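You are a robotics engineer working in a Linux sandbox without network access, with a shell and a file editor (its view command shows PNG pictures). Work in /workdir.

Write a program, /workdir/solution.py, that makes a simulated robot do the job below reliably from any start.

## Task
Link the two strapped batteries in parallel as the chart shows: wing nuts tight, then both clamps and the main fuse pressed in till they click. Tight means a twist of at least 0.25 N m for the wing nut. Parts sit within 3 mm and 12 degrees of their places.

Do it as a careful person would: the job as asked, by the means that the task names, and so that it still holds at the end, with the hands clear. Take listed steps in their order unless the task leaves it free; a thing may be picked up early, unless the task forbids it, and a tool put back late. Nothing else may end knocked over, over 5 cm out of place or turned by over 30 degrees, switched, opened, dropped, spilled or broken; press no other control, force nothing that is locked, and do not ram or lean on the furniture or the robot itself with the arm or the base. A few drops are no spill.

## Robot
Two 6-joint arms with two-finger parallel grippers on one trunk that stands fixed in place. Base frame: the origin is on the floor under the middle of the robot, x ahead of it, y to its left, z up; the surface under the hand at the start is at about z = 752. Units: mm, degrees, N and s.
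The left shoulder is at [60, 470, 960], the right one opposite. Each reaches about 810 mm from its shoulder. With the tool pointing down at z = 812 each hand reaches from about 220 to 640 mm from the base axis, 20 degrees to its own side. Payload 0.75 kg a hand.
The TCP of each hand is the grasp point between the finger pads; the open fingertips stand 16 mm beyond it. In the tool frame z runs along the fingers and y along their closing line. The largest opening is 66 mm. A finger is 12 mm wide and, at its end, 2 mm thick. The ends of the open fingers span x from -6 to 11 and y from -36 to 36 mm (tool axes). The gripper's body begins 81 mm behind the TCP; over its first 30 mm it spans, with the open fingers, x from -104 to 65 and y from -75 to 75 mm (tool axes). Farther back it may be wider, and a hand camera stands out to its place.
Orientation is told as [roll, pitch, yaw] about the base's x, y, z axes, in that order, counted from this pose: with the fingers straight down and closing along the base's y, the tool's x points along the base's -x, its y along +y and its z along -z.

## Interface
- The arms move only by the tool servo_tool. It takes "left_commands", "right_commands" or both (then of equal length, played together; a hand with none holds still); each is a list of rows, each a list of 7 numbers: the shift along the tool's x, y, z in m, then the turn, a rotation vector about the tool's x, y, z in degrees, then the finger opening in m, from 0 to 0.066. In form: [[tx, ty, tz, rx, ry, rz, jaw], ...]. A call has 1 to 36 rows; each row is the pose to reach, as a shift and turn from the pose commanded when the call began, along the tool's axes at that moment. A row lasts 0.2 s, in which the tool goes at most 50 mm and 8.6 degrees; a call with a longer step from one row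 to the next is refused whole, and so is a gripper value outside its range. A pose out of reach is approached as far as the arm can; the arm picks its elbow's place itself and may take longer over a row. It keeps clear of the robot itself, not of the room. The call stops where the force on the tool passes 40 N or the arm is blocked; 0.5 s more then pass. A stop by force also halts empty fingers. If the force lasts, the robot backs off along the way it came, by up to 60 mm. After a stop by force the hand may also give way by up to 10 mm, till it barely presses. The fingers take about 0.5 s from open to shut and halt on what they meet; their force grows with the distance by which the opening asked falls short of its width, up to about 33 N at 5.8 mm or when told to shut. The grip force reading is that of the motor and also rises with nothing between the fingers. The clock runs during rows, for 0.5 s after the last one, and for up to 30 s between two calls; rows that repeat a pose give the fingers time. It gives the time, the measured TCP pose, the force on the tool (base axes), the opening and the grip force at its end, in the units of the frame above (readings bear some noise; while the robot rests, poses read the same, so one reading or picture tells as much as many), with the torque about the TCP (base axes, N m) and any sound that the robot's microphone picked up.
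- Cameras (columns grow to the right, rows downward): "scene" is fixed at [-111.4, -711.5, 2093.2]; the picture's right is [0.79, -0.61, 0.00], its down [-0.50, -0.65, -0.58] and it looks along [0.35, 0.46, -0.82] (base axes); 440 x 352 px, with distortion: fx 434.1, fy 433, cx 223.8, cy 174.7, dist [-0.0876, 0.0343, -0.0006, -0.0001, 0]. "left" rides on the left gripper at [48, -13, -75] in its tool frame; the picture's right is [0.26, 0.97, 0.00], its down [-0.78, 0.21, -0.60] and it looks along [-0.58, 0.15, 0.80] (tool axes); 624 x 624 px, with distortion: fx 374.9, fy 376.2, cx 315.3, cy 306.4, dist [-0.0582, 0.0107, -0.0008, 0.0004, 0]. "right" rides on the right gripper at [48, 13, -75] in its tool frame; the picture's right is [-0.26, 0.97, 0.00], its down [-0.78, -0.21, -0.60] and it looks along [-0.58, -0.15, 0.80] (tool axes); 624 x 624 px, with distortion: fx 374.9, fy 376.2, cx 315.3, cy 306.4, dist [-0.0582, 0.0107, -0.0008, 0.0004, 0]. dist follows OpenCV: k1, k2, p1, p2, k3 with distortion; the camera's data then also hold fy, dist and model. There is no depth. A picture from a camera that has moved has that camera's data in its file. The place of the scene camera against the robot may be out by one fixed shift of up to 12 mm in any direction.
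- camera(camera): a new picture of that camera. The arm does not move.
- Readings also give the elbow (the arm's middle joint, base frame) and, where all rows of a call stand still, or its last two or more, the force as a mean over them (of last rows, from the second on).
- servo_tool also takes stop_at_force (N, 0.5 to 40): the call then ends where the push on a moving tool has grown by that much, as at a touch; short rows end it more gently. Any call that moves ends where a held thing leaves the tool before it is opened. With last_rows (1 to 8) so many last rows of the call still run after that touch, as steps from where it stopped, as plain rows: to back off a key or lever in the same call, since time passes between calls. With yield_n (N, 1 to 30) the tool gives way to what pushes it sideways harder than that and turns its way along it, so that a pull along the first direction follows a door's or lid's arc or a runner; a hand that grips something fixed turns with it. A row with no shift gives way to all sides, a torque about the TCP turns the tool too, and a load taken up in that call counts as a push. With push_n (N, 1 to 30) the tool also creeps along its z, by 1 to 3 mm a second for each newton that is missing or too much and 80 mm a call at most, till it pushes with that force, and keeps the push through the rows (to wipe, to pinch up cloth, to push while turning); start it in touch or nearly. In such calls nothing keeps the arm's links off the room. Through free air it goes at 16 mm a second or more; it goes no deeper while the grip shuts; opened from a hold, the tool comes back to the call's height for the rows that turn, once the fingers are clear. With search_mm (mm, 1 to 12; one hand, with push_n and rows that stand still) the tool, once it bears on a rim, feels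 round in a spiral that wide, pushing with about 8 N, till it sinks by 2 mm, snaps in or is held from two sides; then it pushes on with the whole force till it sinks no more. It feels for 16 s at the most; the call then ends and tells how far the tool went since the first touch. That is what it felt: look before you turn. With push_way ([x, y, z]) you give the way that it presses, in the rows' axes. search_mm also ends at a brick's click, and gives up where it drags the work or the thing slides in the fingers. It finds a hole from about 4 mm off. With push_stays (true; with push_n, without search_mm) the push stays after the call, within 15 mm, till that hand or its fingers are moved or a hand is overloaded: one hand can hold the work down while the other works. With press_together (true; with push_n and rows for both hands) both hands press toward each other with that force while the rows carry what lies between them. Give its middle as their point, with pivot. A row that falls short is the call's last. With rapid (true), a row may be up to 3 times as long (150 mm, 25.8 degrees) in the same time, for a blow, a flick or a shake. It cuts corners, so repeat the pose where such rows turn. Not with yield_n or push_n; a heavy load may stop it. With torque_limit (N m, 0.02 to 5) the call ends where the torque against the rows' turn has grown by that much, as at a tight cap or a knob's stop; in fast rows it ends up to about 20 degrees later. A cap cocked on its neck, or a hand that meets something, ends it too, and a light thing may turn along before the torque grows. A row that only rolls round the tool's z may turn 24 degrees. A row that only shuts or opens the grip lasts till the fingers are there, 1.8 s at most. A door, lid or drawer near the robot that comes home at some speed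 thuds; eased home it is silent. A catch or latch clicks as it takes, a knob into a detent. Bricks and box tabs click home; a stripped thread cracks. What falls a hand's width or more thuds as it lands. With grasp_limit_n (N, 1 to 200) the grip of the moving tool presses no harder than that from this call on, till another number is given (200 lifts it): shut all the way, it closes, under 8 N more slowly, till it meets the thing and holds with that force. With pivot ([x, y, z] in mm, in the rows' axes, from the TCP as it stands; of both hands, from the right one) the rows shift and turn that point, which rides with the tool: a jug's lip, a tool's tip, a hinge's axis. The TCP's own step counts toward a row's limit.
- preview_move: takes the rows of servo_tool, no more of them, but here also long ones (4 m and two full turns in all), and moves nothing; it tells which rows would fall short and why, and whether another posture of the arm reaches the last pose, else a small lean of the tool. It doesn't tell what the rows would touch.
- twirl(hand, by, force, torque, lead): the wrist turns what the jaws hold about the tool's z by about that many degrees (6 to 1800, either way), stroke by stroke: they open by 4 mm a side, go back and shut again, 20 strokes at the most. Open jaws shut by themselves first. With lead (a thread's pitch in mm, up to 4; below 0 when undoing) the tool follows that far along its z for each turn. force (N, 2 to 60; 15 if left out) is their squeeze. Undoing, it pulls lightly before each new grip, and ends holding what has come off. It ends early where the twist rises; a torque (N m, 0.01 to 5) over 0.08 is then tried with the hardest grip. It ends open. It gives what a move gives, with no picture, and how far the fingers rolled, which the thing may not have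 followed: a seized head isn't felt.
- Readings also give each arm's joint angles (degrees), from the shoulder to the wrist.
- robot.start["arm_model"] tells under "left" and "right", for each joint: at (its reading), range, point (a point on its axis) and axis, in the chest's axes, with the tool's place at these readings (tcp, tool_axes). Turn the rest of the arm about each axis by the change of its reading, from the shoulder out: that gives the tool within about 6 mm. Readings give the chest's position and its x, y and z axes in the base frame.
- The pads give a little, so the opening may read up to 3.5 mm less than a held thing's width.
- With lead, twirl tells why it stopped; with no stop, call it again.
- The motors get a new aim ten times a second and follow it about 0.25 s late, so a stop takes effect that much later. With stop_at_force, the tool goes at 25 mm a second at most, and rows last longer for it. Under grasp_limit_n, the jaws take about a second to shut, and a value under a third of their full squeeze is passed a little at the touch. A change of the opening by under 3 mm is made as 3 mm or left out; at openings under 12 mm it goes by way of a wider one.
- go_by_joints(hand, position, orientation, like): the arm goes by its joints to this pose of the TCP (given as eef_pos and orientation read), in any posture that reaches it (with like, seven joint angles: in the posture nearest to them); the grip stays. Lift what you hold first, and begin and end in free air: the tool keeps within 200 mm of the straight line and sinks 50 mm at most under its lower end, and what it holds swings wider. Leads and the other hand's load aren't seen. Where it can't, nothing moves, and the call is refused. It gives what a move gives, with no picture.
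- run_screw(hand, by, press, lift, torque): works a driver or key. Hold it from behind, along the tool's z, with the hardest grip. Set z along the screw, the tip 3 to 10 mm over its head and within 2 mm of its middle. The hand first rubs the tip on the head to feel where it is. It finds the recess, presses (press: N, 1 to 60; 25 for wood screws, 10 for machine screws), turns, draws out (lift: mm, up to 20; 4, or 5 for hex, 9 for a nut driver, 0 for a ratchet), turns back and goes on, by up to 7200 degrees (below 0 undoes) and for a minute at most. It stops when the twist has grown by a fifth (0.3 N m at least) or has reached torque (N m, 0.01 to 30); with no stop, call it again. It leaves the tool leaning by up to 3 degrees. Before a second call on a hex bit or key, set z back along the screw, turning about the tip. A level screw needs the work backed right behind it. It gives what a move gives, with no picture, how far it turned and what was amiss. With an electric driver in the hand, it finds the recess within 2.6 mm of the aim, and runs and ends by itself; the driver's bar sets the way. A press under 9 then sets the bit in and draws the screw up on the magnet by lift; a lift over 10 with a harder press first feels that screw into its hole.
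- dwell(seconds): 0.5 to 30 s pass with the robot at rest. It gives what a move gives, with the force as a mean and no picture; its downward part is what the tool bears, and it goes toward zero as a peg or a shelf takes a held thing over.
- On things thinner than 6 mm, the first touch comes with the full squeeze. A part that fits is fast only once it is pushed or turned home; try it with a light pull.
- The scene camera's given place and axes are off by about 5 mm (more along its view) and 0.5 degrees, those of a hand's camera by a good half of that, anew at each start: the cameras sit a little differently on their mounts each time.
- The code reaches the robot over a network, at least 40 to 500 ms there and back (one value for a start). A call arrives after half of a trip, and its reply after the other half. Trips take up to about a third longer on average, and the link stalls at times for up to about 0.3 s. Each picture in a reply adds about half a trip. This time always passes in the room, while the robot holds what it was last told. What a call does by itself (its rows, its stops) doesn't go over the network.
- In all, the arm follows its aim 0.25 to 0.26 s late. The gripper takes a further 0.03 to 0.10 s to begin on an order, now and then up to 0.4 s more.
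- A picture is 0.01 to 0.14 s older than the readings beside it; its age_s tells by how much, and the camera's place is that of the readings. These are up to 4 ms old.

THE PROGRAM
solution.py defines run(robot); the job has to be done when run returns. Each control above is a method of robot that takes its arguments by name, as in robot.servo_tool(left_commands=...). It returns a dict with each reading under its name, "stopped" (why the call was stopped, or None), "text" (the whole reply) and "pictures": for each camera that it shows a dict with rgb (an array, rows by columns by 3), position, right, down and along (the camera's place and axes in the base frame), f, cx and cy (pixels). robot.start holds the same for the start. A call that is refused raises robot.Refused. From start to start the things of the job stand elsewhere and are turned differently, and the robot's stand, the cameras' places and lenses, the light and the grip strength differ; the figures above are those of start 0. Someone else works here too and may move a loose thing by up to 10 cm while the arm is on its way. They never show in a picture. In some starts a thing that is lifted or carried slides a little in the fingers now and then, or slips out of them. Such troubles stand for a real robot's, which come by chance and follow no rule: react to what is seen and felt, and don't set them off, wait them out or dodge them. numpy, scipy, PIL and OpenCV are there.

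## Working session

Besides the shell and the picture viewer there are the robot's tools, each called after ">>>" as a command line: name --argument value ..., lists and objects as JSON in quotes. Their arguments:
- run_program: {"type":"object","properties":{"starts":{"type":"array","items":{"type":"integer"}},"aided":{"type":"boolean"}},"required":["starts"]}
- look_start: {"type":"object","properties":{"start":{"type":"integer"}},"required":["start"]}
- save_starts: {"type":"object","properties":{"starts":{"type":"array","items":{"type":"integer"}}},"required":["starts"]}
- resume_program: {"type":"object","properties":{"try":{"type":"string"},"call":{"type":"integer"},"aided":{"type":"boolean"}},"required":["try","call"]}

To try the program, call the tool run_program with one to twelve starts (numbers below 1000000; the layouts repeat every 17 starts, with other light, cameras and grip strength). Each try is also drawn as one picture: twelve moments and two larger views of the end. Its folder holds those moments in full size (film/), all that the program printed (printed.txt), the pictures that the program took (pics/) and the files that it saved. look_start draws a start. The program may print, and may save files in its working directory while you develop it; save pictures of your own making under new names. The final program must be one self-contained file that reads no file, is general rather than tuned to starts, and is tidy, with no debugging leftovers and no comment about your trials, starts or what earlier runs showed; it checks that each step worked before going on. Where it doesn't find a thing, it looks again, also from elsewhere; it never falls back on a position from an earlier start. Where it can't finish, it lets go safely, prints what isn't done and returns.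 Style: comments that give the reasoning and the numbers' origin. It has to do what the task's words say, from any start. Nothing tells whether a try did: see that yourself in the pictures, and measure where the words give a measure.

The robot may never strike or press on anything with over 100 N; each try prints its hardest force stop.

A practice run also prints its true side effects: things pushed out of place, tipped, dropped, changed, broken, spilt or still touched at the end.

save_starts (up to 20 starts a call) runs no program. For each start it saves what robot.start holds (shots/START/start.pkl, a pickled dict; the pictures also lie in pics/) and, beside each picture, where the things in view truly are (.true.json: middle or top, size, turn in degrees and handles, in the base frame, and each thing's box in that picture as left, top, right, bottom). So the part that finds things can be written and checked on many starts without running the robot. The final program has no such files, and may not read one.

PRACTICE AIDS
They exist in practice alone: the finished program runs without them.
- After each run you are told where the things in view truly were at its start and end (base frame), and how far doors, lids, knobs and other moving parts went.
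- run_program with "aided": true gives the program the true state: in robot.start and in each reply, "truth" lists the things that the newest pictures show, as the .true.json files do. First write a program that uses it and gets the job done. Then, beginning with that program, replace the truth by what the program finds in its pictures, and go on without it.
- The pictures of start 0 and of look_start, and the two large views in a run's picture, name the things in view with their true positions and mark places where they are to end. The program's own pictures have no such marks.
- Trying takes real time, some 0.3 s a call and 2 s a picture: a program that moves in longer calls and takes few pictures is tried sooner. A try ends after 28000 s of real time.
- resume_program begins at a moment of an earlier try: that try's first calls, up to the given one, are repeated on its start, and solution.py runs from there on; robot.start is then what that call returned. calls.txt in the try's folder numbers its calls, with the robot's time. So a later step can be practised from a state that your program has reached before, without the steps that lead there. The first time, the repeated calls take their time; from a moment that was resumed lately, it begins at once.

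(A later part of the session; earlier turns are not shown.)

```bash
cd /workdir; ls; wc -l src/*; cat dev/build.py; cat dev/use.sh; cat dev/s.sh; cat dev/c.sh; ls runs 2>/dev/null | tail -5; free -m; df -h . | tail -1
```

```text
dev
pics
runs
shots
solution.py
src
start0
view
   158 src/p1_geom.py
   295 src/p2_vision.py
   170 src/p3_models.py
   296 src/p4_calib.py
   247 src/p5_motion.py
   538 src/p6_job.py
   166 src/p7_links.py
   324 src/p8_nuts.py
   185 src/p9_job.py
  2379 total
import re,glob,os
s=''.join(open(f).read() for f in sorted(glob.glob('/workdir/src/p[0-9]*.py'),key=lambda f:int(os.path.basename(f)[1:].split('_')[0])))
s=re.sub(r'^ *note\(.*\n','',s,flags=re.M)
compile(s,'solution','exec')
open('/workdir/solution.py','w').write(s)
print(len(s.splitlines()),'lines; long:',[i+1 for i,l in enumerate(s.splitlines()) if len(l)>120])
#!/bin/bash
# use.sh EXP [RUN CALL]
R=None; [ -n "$2" ] && R="'$(basename $(ls -d /workdir/runs/$2*))'"
cat > /workdir/solution.py <<F
import sys; sys.path.insert(0,'/workdir/dev')
from harness import *
$(cat /workdir/dev/$1.py)
def run(robot): launch(robot,main,$R,${3:-0})
F
#!/bin/bash
# short summary of runs
for R in /workdir/runs/${1}*; do echo "## $(basename $R) $(tail -1 $R/out.txt)"; grep -i 'trouble\|Not done\|All done\|Error\|REFUSED\|not taken\|thud\|left the tool\|blocked\|out of reach\|passed its limit\|not clear\|crack' $R/out.txt | cut -c1-${2:-150} | head -${3:-12}; done
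#!/bin/bash
# c.sh RUN from to [width]
cut -c1-${4:-150} $(ls -d /workdir/runs/$1*|tail -1)/out.txt | awk '{$1=$1};1' | awk -v a=$2 -v b=$3 '{n=substr($1,2)+0} n>=a&&n<=b' | sed 's/array(//g; s/ t[0-9]*\]/]/'
054_start140
054_start141
054_start142
054_start144
054_start145
               total        used        free      shared  buff/cache   available
Mem:            3984         391        3227          13         624        3593
Swap:              0           0           0
/dev/vda        252G   17G   65G  21% /
```

```bash
cd /workdir; cat src/p9*
```

```text
# ------------------------------------------------------------------ the clamps, the fuse, the whole job

CLAMP_GRIP, CLAMP_PAD = Z * 17.0, np.array([4.0, 0.0, 10.0])
FUSE_PAD = np.array([4.0, 0.0, 11.0])
FUSE_HOME = pose(Z * (CLIP_FLOOR + FUSE_RADIUS), turn(Z * 90))      # in the holder's frame
PUSHES = (16, 23, 30, 30)                                           # N; the task gives up to 30 for push fits


class Job(Nuts):
    fuse_spot = None

    def snap_in(self, arm, part, held, goal, locate, rim, rest):
        """Lowers a held part onto its seat and presses harder and harder till it is heard to snap in."""
        snaps = self.rig.snaps
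        for _ in range(2):
            held, goal = self.lower_onto(arm, part, held, goal, locate, rim, rest)
            # A hand that is led straight down pushes outward as well, as its joints give.
            along = unit(-Z - 0.15 * way(bearing(arm, goal[:3, 3])))
            for force in PUSHES:
                if self.rig.snaps == snaps:
                    arm.ease((1, 1, 0))
                    arm.press(force, along)
                    note("press", force, arm.force, arm.tool[:3, 3], arm.opening)
            arm.ease()
            note("eased", arm.force, arm.tool[:3, 3])
            if self.rig.snaps > snaps:
                self.snapped[part.name] = self.rig.pops
                return goal
        raise Trouble(f"the {part.name} did not click")

    def clicked(self, part):
        """Whether a part was heard to snap in, and nothing to come off since."""
        return self.snapped.get(part.name) == self.rig.pops

    def seated(self, arm, part, goal):
        """Whether the camera sees a part at its seat."""
        fit = self.look(arm).find(part.shape, [goal], spread(2, 2, 2, 3, 3, 6))
        note("seated", part.name, fit.share, change_to(goal, fit.pose))
        return self.clicked(part) and fit.share > 0.45 and norm((fit.pose[:3, 3] - goal[:3, 3]) / [6, 6, 5]) < 1

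    def left_at(self, arm, part, goal, turns):
        """The pose of a part that an earlier attempt has left on its seat or on the rim over it, or None."""
        if not self.retry:
            return None
        self.travel(arm, self.viewing(arm, goal[:3, 3] + Z * 15, 70), 66)
        guesses = [shifted(turned_about(goal, goal[:3, 3], Z * yaw), Z * height) for height in (2, 9, 16) for yaw in turns]
        fit = self.look(arm).find(part.shape, guesses, spread(3, 3, 3, 5, 5, 7), 2)
        note("left at", part.name, fit.share, fit.count, change_to(goal, fit.pose))
        return rested(fit.pose, part.rest) if fit.share > 0.48 and fit.count > 30 else None

    def fit_clamp(self, arm, colour, end):
        """Presses a clamp on while still holding it: its cable is twisted and would cock a loose one."""
        clamp, place = CLAMPS[colour], np.array([end * POST_X, arm.side * TERMINAL_Y, 0.0])
        yaw = 90 * arm.side                                         # the short cable leaves toward its own side
        goal = upright(at(self.bank, place), yaw)

        def choose(found):
            def hold(yaw, tilt):
                tool = aimed(CLAMP_GRIP, yaw, tilt, 0, CLAMP_PAD)
                strain = self.strain(arm, found @ tool) + self.strain(arm, shifted(goal, Z * 25) @ tool)
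                return Hold(tool, strain + (tilt / 60) ** 2 + ((yaw - 180) / 60) ** 2)
            return easiest(hold(yaw, tilt) for yaw in range(150, 211, 15) for tilt in range(0, 50, 3))
        found = self.left_at(arm, clamp, goal, range(-60, 61, 15))
        if found is None or not self.clicked(clamp) or found[2, 3] > goal[2, 3] + 6:
            held = self.fetch(arm, clamp, choose, found)
            over = self.within_reach(arm, shifted(goal, Z * 45) @ inv(held))
            self.move(arm, self.within_reach(arm, shifted(arm.aim, Z * (over[2, 3] - arm.aim[2, 3]))), over, speed=20)
            goal = self.snap_in(arm, clamp, held, goal, lambda view: upright(at(self.near(view, place), place), yaw),
                                POST_HEIGHT, 9)
            self.let_go(arm, height=25, drawing=0)                  # the sleeve stands behind one finger
            if not self.seated(arm, clamp, shifted(goal, Z * 3)):
                raise Trouble(f"the {clamp.name} was not seen on its post")
        self.occupy(place, CAP_RADIUS, CAP_HEIGHT)
        self.park(arm)

    def fuse_hold(self, arm, found, goal, leans):
        """The hold across the fuse's middle. Being round, it may be taken and laid down with the hand leaning."""
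        def hold(yaw, tilt, aside):
            tool = aimed(0 * Z, yaw, tilt, aside, FUSE_PAD)
            laid = self.fuse_goal(arm, inv(tool), goal, leans, found)[0]
            return Hold(tool, self.strain(arm, found @ tool) + laid + (tilt / 80) ** 2 + (aside / 12) ** 2)
        best = min(((yaw, tilt, 0) for yaw in (0, 180) for tilt in range(0, 31, 5)), key=lambda one: hold(*one).strain)
        return easiest(hold(yaw, best[1], aside) for yaw in (0, 180) for aside in (0, -8, 8))

    def fuse_goal(self, arm, held, goal, leans, start):
        """The turn of the fuse, end for end and about its axis, at which the arm lays it most easily,
        with the strain then."""
        def strain(turned):
            tool = shifted(turned, Z * 15) @ inv(held)
            return (self.strain(arm, tool) + (tool[2, 1] / 1.05) ** 2
                    + (angle_between(start[:3, 0], turned[:3, 0]) / 240) ** 2)
        options = [goal @ pose(0 * Z, turn(Z * end) @ turn(X * lean)) for end in (0, 180) for lean in leans]
        return min(((strain(turned), turned) for turned in options), key=lambda one: one[0])

    def pass_fuse(self):
        """The fuse lies out of the right arm's reach, so the left one lays it on the flat of a battery.
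        This is done early: once the black clamp is on, its cable may arch over the fuse's rest."""
        arm, leans = self.left, (-8, 0, 8)
        spot = self.bank @ upright((-92, -48 * np.sign(self.bank[1, 3]), FUSE_RADIUS - 2), 90)
        held = self.try_fetch(arm, FUSE, lambda found: self.fuse_hold(arm, found, spot, leans), (AWKWARD, AWKWARD))
        if held is not None:
            self.set_down(arm, FUSE, held, self.fuse_goal(arm, held, spot, leans, arm.tool @ held)[1])
            self.fuse_spot = spot
        self.park(arm)

    def find_holder(self, arm):
        for found in self.sightings(arm, HOLDER, lambda found: Hold(None, 0), (EASY, EASY)):
            self.travel(arm, self.within_reach(arm, aimed(at(found, Z * 90), bearing(arm, found[:3, 3]), 25)))
            found = self.find_again(arm, HOLDER, found)
            if found is not None:
                return found
        raise Trouble("the fuse holder was not found")

    def fit_fuse(self):
        arm, leans = self.right, range(-40, 41, 5)
        holder = self.find_holder(arm)

        def choose(found):
            return self.fuse_hold(arm, found, holder @ FUSE_HOME, leans)
        found = self.left_at(arm, FUSE, holder @ FUSE_HOME, range(-30, 31, 15))
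        if found is not None and self.clicked(FUSE) and found[2, 3] < (holder @ FUSE_HOME)[2, 3] + 4.5:
            return self.park(arm)
        held = self.try_fetch(arm, FUSE, choose, (AWKWARD,), self.fuse_spot if found is None else found)
        if held is None:
            self.park(arm)
            self.pass_fuse()
            held = self.fetch(arm, FUSE, choose, self.fuse_spot)
        seat = inv(holder) @ self.fuse_goal(arm, held, holder @ FUSE_HOME, leans, arm.tool @ held)[1]
        note("seat", turn_of(seat[:3, :3] @ FUSE_HOME[:3, :3].T))

        def locate(view):
            fit = view.find(HOLDER.shape, [holder], spread(2.5, 2.5, 2.5, 0.5, 0.5, 1.5))
            note("holder", fit.share, fit.count, change_to(holder, fit.pose))
            return (fit.pose if fit.share > 0.4 else holder) @ seat
        self.carry(arm, held, shifted(holder @ seat, Z * 45))
        goal = self.snap_in(arm, FUSE, held, holder @ seat, locate, 13, 9)
        self.let_go(arm, 7, 30)
        if not self.seated(arm, FUSE, goal):
            raise Trouble("the fuse was not seen in its clips")
        self.park(arm)

    def clear(self):
        """Frees both hands and takes them out of the way."""
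        for arm in (self.left, self.right):
            for free in (self.put_back, self.park, self.unwind):
                try:
                    if arm in self.sources or norm(change_to(arm.tool, self.park_pose(arm))) > 40:
                        free(arm)
                except Trouble as trouble:
                    print(f"The {arm.hand} hand is not clear yet: {trouble}.")

    def steps(self):
        left, right = self.left, self.right
        return [("finding the batteries", self.calibrate),
                ("the red link", self.fit_link, right, left, RED, -1),
                ("the black link", self.fit_link, left, right, DARK, 1),
                ("the nut on the right - stud", self.fit_nut, right, 1),
                ("the nut on the right + stud", self.fit_nut, right, -1),
                ("the nut on the left - stud", self.fit_nut, left, 1),
                ("the nut on the left + stud", self.fit_nut, left, -1),
                ("the red clamp", self.fit_clamp, right, RED, -1),
                ("laying out the fuse", self.pass_fuse),
                ("the black clamp", self.fit_clamp, left, DARK, 1),
                ("the fuse", self.fit_fuse)]

    def attempt(self, name, step, *arguments):
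        """Does a step, beginning again from what it finds if something goes wrong. Tells whether it is done."""
        for attempt in range(5):
            self.retry = attempt > 0
            try:
                note("==", name)
                step(*arguments)
                return True
            except Trouble as trouble:
                print(f"Trouble with {name}: {trouble}.")
                self.clear()
        return False


def run(robot):
    job = Job(robot)
    undone = [step[0] for step in dropwhile(lambda step: job.attempt(*step), job.steps())]
    print("Not done: " + "; ".join(undone) + "." if undone else "All done.")
```

```bash
cd /workdir; cat src/p8*
```

```text
# ------------------------------------------------------------------ the wing nuts
# A nut rests 11 mm over the washer on the stud's tip and seats 6.5 turns (8 mm) lower. From there its
# twist grows by 0.024 N m a degree, so the 0.25 N m that are asked take 11 degrees.
# Angles of the wings and of the hand count clockwise, the way that tightens, from the shoulder's direction.

NUT_REST, NUT_SEAT = 11.0, 2.8
NUT_GRIP, NUT_PAD = Z * 19.5, np.array([3.5, 0.0, 10.0])        # the pads cover the wings' ends
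NUT_JAW = NUT.width + NUT.play
FORK_JAW, FORK_ENTRY, FORK_ROLL = 26.0, 150.0, 103.0            # half a turn and 26 degrees of play
STROKE_JAW, STROKE_CORNER = 36.0, np.array([-2.0, 0.0, FINGER_TIP_Z])
STROKE_VIEW = (1, -24, 18, 40)                                  # as stroke_pose takes it
WRENCH_TILT = 55.0
TWIST = 0.45        # N m as read: the 0.25 that are asked, 0.12 for the wrist's friction, and a margin


def rolled(tool, angle):
    return tool @ upright(0 * Z, angle)


def wing_angle(arm, nut, least):
    return (bearing(arm, nut[:3, 3]) - heading(nut[:3, 0]) - least) % 180 + least


class Nuts(Links):
    def nut_hold(self, arm, found, place):
        """The hold on a nut's wing tips that suits both where it lies and the stud."""
        over = at(self.bank, place + Z * 17) + NUT_GRIP

        def hold(yaw, tilt):
            tool = aimed(NUT_GRIP, yaw, tilt, 0, NUT_PAD)
            poses = [found @ tool] + [aimed(over, bearing(arm, over) + swing, tilt, 0, NUT_PAD) for swing in (15, -15)]
            return Hold(tool, sum(self.strain(arm, one) for one in poses) + (tilt / 100) ** 2)
        return easiest(hold(yaw, tilt) for yaw in (90, -90) for tilt in range(0, 58, 3))

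    def any_hold(self, arm, found):
        """The easiest hold on an upright nut, by its wing tips or across its hub."""
        tools = [aimed(NUT_GRIP, yaw, tilt, 0, NUT_PAD) for yaw in (90, -90) for tilt in range(-30, 51, 10)]
        tools += [aimed(Z * 7, yaw, tilt, 0, PAD) for yaw in (0, 180) for tilt in range(-10, 31, 10)]
        return easiest(Hold(tool, self.strain(arm, found @ tool) + (1 + tool[2, 2]) / 3) for tool in tools)

    def fallen_hold(self, arm, found, overhead=None):
        """The hold on a fallen nut's wing tips. One that leans far over from the wings' side is best: the
        hand can then swing to the other side, by up to 50 or 32 degrees, and so stand the nut up."""
        slope = np.degrees(np.arcsin(found[2, 0]))

        def hold(side, tilt):
            tool = low_hold(self.ground(at(found, Z * 17)), heading(found[:3, 0]) + 90 * side, tilt,
                            -0.4 * slope * side, NUT_JAW)
            up = found[:3, 2] @ tool[:3, :3]
            needed = np.degrees(np.arctan2(-up[0], -up[2]))
            return Hold(inv(found) @ tool, self.low_strain(arm, tool, NUT_JAW, overhead) + 50 * (abs(slope) > 28)
                        + max(needed - 50, -32 - needed, 0) / 25 + (tilt / 150) ** 2)
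        return easiest(hold(side, tilt) for side in (1, -1) for tilt in range(-36, 51, 6))

    def lying_nut(self, arm, point):
        """Looks closely at a place. Gives the best fit of a nut there, however it lies, and the picture."""
        self.travel(arm, self.viewing(arm, point, 60), 66)
        view = self.look(arm)
        fits = [fit._replace(pose=rested(fit.pose, part.rest)) for part in LYING_NUTS for fit in view.scan(
            part, self.ground(point)[2], lambda points: norm((points - point)[:, :2], axis=1) < 26)]
        best = max(fits, key=lambda fit: fit.share * fit.count ** 0.25, default=Match(pose(point), None, 0.0, 0.0))
        note("lying", point, round(best.share, 2), int(best.count), round(angle_between(best.pose[:3, 2], Z)), at(best.pose, NUT_MIDDLE))
        return best, view

    def turn_nut(self, arm, found, hold, place):
        """Takes a nut and sets it down in the open, as nearly upright as the hand can turn it.
        Gives its pose then, or None if it wasn't taken."""
        self.travel(arm, self.within_reach(arm, backed_off(found @ hold, 60)), NUT_JAW)
        held = self.take(arm, NUT, found, hold)
        if held is None:
            return None
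        # Let go at a slant, a nut falls onto its base; it would topple from 44 degrees on.
        rests = [(pose(Z * HUB_RADIUS * np.sin(np.radians(slant)), turn(X * slant)), (slant / 24) ** 2)
                 for slant in (0, 12, 24, 32)] + [(ON_SIDE, 5), (ON_TIPS, 6)]
        options = [(self.strain(arm, upright(spot, yaw) @ rest @ inv(held)) + cost, upright(spot, yaw), rest)
                   for spot in self.free_spots(arm) for yaw in range(0, 360, 30) for rest, cost in rests]
        strain, spot, rest = min(sorted(options, key=lambda one: one[0])[:40], key=lambda one: one[0] + (
            self.nut_hold(arm, one[1], place) if one[2][2, 2] > 0.5 else self.fallen_hold(arm, one[1] @ one[2])).strain)
        note("lay out", strain, spot[:3, 3], heading(spot[:3, 0]), turn_of(rest[:3, :3]), len(options))
        self.set_down(arm, NUT, held, spot @ rest)
        return spot @ rest

    def lay_out_nut(self, arm, place):
        """Finds a nut that has fallen over or lies awkwardly, and sets it down anew till it can go to a stud.
        Gives its pose then. One that leans on something fits poorly, and is just taken into the open."""
        specks = [speck for table in (True, False) for speck in self.overhead(arm, table).specks()]
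        looks, failed = [], False
        for _, point in sorted(specks, key=lambda speck: -speck[0])[:5]:
            if not any(fit.share > 0.55 for fit, _ in looks):
                looks.append(self.lying_nut(arm, point))
        for _ in range(7 if looks else 0):
            fit, view = max(looks, key=lambda look: look[0].share)
            found, stands = fit.pose, fit.pose[2, 2] > 0.9
            if fit.share < 0.36:
                break
            if stands and fit.share > 0.55 and self.nut_hold(arm, found, place).strain < EASY:
                return found
            overhead = self.overhead(arm, not self.up_top(found[:3, 3]), [view])
            hold = self.any_hold(arm, found) if stands else self.fallen_hold(arm, found, overhead)
            if failed or fit.share < 0.55 or hold.strain > AWKWARD / 2:
                laid = self.move_clear(arm, NUT, found, NUT_MIDDLE, 15, overhead)
            else:
                laid = self.turn_nut(arm, found, hold.tool, place)
            if laid is None and failed:
                break
            failed, looks = laid is None, [self.lying_nut(arm, at(found if laid is None else laid, NUT_MIDDLE))]
        raise Trouble("no wing nut was found that can be picked up")

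    def fetch_nut(self, arm, place):
        found = None
        for _ in range(3):
            held = self.try_fetch(arm, NUT, lambda found: self.nut_hold(arm, found, place), (EASY,), found)
            if held is not None:
                return held
            found = self.lay_out_nut(arm, place)
        raise Trouble("no wing nut was picked up")

    def start_nut(self, arm, place):
        """Fetches a nut, feels it onto a stud and gives it the first turn under a light press."""
        held = self.fetch_nut(arm, place)
        # The hand starts 15 degrees short of facing outward, to end as far beyond it.
        yaw = bearing(arm, at(self.bank, place)) + 15 + 90 * np.sign(held[1, 0])
        goal = upright(at(self.bank, place), yaw)
        self.carry(arm, held, shifted(goal, Z * 30))
        held, _ = self.lower_onto(arm, NUT, held, goal, lambda view: upright(at(self.near(view, place), place), yaw),
                                  STUD_HEIGHT, NUT_REST + 1.2)
        note("engage from a", wing_angle(arm, arm.tool @ held, 0))
        pressed, centre = shifted(arm.tool, -Z * 2), at(arm.tool, held[:3, 3])
        arm.go(*[turned_about(pressed, centre, -Z * angle) for angle in range(0, 31, 5)], free=False)
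        arm.ease()
        nut = levelled(arm.tool @ held)
        self.let_go(arm, NUT.play, 20)
        return nut

    def see_nut(self, arm, view, nut, doubt=1.0):
        """The pose of a nut on a stud, turned any way and near where it last was."""
        guesses = [upright(nut[:3, 3], yaw) for yaw in range(0, 180, 15)]
        fit = view.find(NUT.shape, guesses, spread(doubt, doubt, doubt, 1, 1, 5), 1)
        note("." if fit.share > 0.6 and doubt == 1 else "nut", round(fit.share, 2), int(fit.count), fit.pose[:3, 3] - nut[:3, 3], "h", at(inv(self.bank), fit.pose[:3, 3])[2], "a", wing_angle(arm, fit.pose, 0), "true", truth_a(arm, fit.pose))
        if fit.share < 0.4:
            raise Trouble("a wing nut is no longer on its stud")
        return levelled(fit.pose)

    # -------------------------------------------------------------- near studs

    def enter_fork(self, arm, nut):
        """Lowers the open fingers on both sides of a nut, till their tips are 5 mm over the lug's barrel.
        Gives the row there, and the roll from it at which they stand between the wings."""
        def fork(height):
            tip = np.r_[nut[:2, 3], washer + height]
            options = (aimed(tip, bearing(arm, tip), tilt, 0, Z * FINGER_TIP_Z) for tilt in range(0, 31, 2))
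            return next(tool for tool in options if stretch(arm.hand, tool) < EASY_STRETCH - 5)
        washer, place = self.bank[2, 3], stud(arm, -1)
        self.move(arm, fork(48), jaw=NUT_JAW, speed=20)
        view = self.look(arm)
        nut, washer = self.see_nut(arm, view, nut, 2.0), at(self.near(view, place), place)[2]
        self.move(arm, fork(48), fork(18), speed=8)
        arm.settle(fork(18), Z * FINGER_TIP_Z)
        note("fork", change_to(fork(18), arm.tool))
        base, start = arm.last, wing_angle(arm, nut, FORK_ENTRY - FORK_ROLL) - FORK_ENTRY
        arm.roll(base, 0, start, NUT_JAW)
        return base, start

    def fork_down(self, arm, nut):
        """Runs a nut down and tightens it with the wrist's roll: the half-open fingers stand between the
        wings like a fork, and open to roll back."""
        for _ in range(3):
            base, start = self.enter_fork(arm, nut)
            tight = False
            for stroke in range(16):
                arm.grip(FORK_JAW)
                if arm.roll(base, start, FORK_ROLL, FORK_JAW, torque_limit=0.35):
                    note("stopped", stroke, arm.joints, arm.torque, arm.opening)
                    tight = self.tighten(arm)
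                    break
                arm.grip(NUT_JAW)
                start = -FORK_ROLL
                arm.roll(base, FORK_ROLL, start, NUT_JAW)
            arm.grip(NUT_JAW)
            self.rise(arm, 30)
            if tight:
                return True
        return False

    def tighten(self, arm):
        """Rolls the fork on in small steps, from where it is free of the wings, till it bears the twist.
        A jolt can end a fast roll too, but the readings at rest don't show jolts."""
        base = arm.last
        arm.roll(base, 0, -30, FORK_JAW)
        twists = []
        for angle in range(-24, 61, 6):
            if arm.roll(base, angle - 6, angle, FORK_JAW):
                return False
            twists.append(arm.torque[2])
            if twists[-1] - max(twists[0], 0) > TWIST:
                break
        note("tighten", angle, np.array(twists), arm.joints, arm.force, arm.opening)
        arm.roll(base, angle, angle - 25, FORK_JAW)
        return twists[-1] - max(twists[0], 0) > TWIST

    # -------------------------------------------------------------- far studs
    # They are only reached with the hand tilted far out, where it can't roll round the stud. There the
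    # left finger pokes a wing outward and the right one sweeps the next across, a quarter turn each.

    def stroke_pose(self, arm, nut, finger, out, left, up):
        """The tool with the outer corner of one finger (1 left, -1 right) at a place beside the nut.
        Sideways it swings about the shoulder, so that only the first joint moves."""
        centre = nut[:3, 3]
        yaw, distance = bearing(arm, centre), norm((centre - shoulder(arm.hand))[:2])
        # The least tilt from 45 degrees on with which the end of a poke is well in reach.
        end = np.r_[centre[:2], self.bank[2, 3] + 20] + way(yaw) * 14
        tilt = next((tilt for tilt in range(45, 55) if stretch(arm.hand, aimed(end, yaw, tilt, 0, STROKE_CORNER)) < 586), 55)
        tool = aimed(centre + way(yaw) * out + Z * up, yaw, tilt, 0, STROKE_CORNER)
        return turned_about(tool, shoulder(arm.hand), Z * np.degrees((left - finger * STROKE_JAW / 2) / (distance + out)))

    def stroke(self, arm, nut, last, close):
        """Plays the stroke that suits the wings' angle. Gives its name."""
        # In a quick sideways move the soft first joint trails by this much.
        lag = 17 * (norm((nut[:3, 3] - shoulder(arm.hand))[:2]) / 660) ** 2
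        angle = wing_angle(arm, nut, 48)
        if angle < 143:
            name, entry = "poke", (1, -20, 11.5, 17)
            path = (1, -13, 11.5, 13), (1, -3, 11.5, 13), (1, 14, 9 - 0.55 * lag, 13)
        else:
            name, entry = "sweep", (-1, 12 if angle < 190 else -9, -24, 15)
            path = ((-1, entry[1], -11, 15), (-1, -13, lag - 1, 15), (-1, -13, lag + 8, 15), (-1, -12, lag + 8, 15),
                    (-1, -4, 12 + 0.6 * lag, 15), (-1, -19, 12, 17), (1, -21, 11.5, 17), (1, -20, 11.5, 17))
        if last in (name, None) or angle > 190:
            entry = self.stroke_pose(arm, nut, *entry)
            above = self.within_reach(arm, shifted(entry, Z * 22))
            self.rise(arm, above[2, 3] - arm.tool[2, 3])
            self.move(arm, above, entry, jaw=STROKE_JAW, speed=12)
        # The arm is stiff outward: a poke that meets a seated nut has to stop at the touch.
        options = {"free": False, "stop_at_force": 22} if name == "poke" and close else {"free": name == "sweep"}
        arm.go(*[self.stroke_pose(arm, nut, *point) for point in path], speed=9, **options)
        return name

    def wrench_pose(self, arm, nut, angle, limits):
        """The tool across the wings, turned by an angle: by a swing as far as the reach allows, then by
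        a roll, which turns the line of the fingers by 0.8 of itself."""
        swing = np.clip(angle, *limits)
        yaw = bearing(arm, nut[:3, 3]) - swing
        tool = rolled(aimed(0 * Z, yaw, WRENCH_TILT), (angle - swing) / 0.8)
        return shifted(tool, at(nut, NUT_GRIP) + 5 * way(yaw) - at(tool, NUT_PAD))

    def wrench(self, arm, nut):
        """Shuts the fingers on the wings and swings the hand on. With the wings at 88 to 165 degrees to the
        hand, friction on their ends or the squeeze on their faces gives 0.5 N m or more. Beyond a swing of
        27 degrees a finger would stand on the lug's barrel. Gives the twist that the nut bore."""
        def fits(swing):
            tool = self.wrench_pose(arm, nut, swing, (-90, 90))
            return stretch(arm.hand, tool) < 590 and self.gap(tool) > 4
        limits = [sense * next((swing for swing in range(15, 27, 2) if not fits(sense * (swing + 2))), 27)
                  for sense in (-1, 1)]
        least, most = limits[0] - 16, limits[1] + 32
        angle = wing_angle(arm, nut, least + 82)
        start = np.clip(np.clip(angle - 120, limits[0], limits[1] - 20), angle - 160, angle - 92)
        start = np.clip(start, least, most)
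        end = min(start + np.clip(angle - start - 75, 10, 30), most)
        note("wrench", limits, "a", angle, "from", start, "to", end)
        entry = self.wrench_pose(arm, nut, start, limits)
        above = self.within_reach(arm, shifted(entry, Z * 25))
        self.rise(arm, above[2, 3] - arm.tool[2, 3])
        self.move(arm, above, jaw=NUT_JAW + 4, speed=20)
        self.move(arm, entry, speed=8)
        arm.settle(entry, NUT_PAD, 1.5, 2)
        arm.grip(0)
        note("shut", arm.opening, change_to(entry, arm.tool), arm.force, arm.torque)
        arm.go(*[self.wrench_pose(arm, nut, step, limits) for step in np.linspace(start, end, 8)], spin=4, free=False)
        note("swung", arm.opening, change_to(arm.aim, arm.tool), arm.force, arm.torque)
        twist = arm.torque[2] + np.cross(arm.tool[:3, 3] - nut[:3, 3], arm.force)[2] / 1000
        arm.grip(NUT_JAW - 2)
        self.rise(arm, 25)
        self.move(arm, self.stroke_pose(arm, nut, *STROKE_VIEW), speed=20)
        return twist

    def stroke_down(self, arm, nut):
        """Runs a nut down stroke by stroke, and wrenches it where a stroke falls short. It is tight when
        it has borne the twist, or when it has been wrenched 25 degrees against a good part of that."""
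        def turned():
            nonlocal nut
            before, nut = nut, self.see_nut(arm, self.look(arm), nut)
            return (heading(before[:3, 0]) - heading(nut[:3, 0]) + 35) % 180 - 35
        self.move(arm, self.stroke_pose(arm, nut, *STROKE_VIEW), speed=15)
        nut = self.see_nut(arm, self.look(arm), nut, 2.0)
        last, total, wrenched = None, 0, 0
        for _ in range(60):
            last = self.stroke(arm, nut, last, self.retry or total > 1700)
            gain = turned()
            note(last if gain < 9 else '.', last, gain, total, wing_angle(arm, nut, 0))
            if gain > 8:
                total, wrenched = total + gain, 0
                continue
            twist, gain = self.wrench(arm, nut), turned()
            note("gain", gain, twist)
            last, total, wrenched = None, total + gain, wrenched + gain if twist > TWIST / 2 else 0
            if twist > TWIST and gain > -5 or wrenched > 25:
                return True
        return False

    def nut_on(self, arm, place):
        """The pose of the nut on a stud, at any height of its thread, or None."""
        self.travel(arm, self.viewing(arm, at(self.bank, place + Z * 12), 50), 66)
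        view = self.look(arm)
        guesses = [upright(at(self.bank, place + Z * height), yaw) for height in (4, 10) for yaw in range(0, 180, 15)]
        fit = view.find(NUT.shape, guesses, spread(1.5, 1.5, 2.5, 1, 1, 5), 1)
        height = at(inv(self.near(view, place)), fit.pose[:3, 3])[2]
        note("nut on", fit.share, fit.count, height, wing_angle(arm, fit.pose, 0), truth_a(arm, fit.pose))
        return (levelled(fit.pose), height) if fit.share > 0.5 else (None, None)

    def fit_nut(self, arm, end):
        place = stud(arm, end)
        nut = self.nut_on(arm, place)[0] if self.retry else None
        if nut is None:
            nut = self.start_nut(arm, place)
        tight = self.stroke_down(arm, nut) if end > 0 else self.fork_down(arm, nut)
        self.rise(arm, 15)
        nut, height = self.nut_on(arm, place)
        if not tight or nut is None or height > (NUT_REST + NUT_SEAT) / 2:
            raise Trouble("the wing nut did not run down tight")
        self.occupy(place, WING_TIP, NUT_SEAT + WING_TOP)
        self.park(arm)
```

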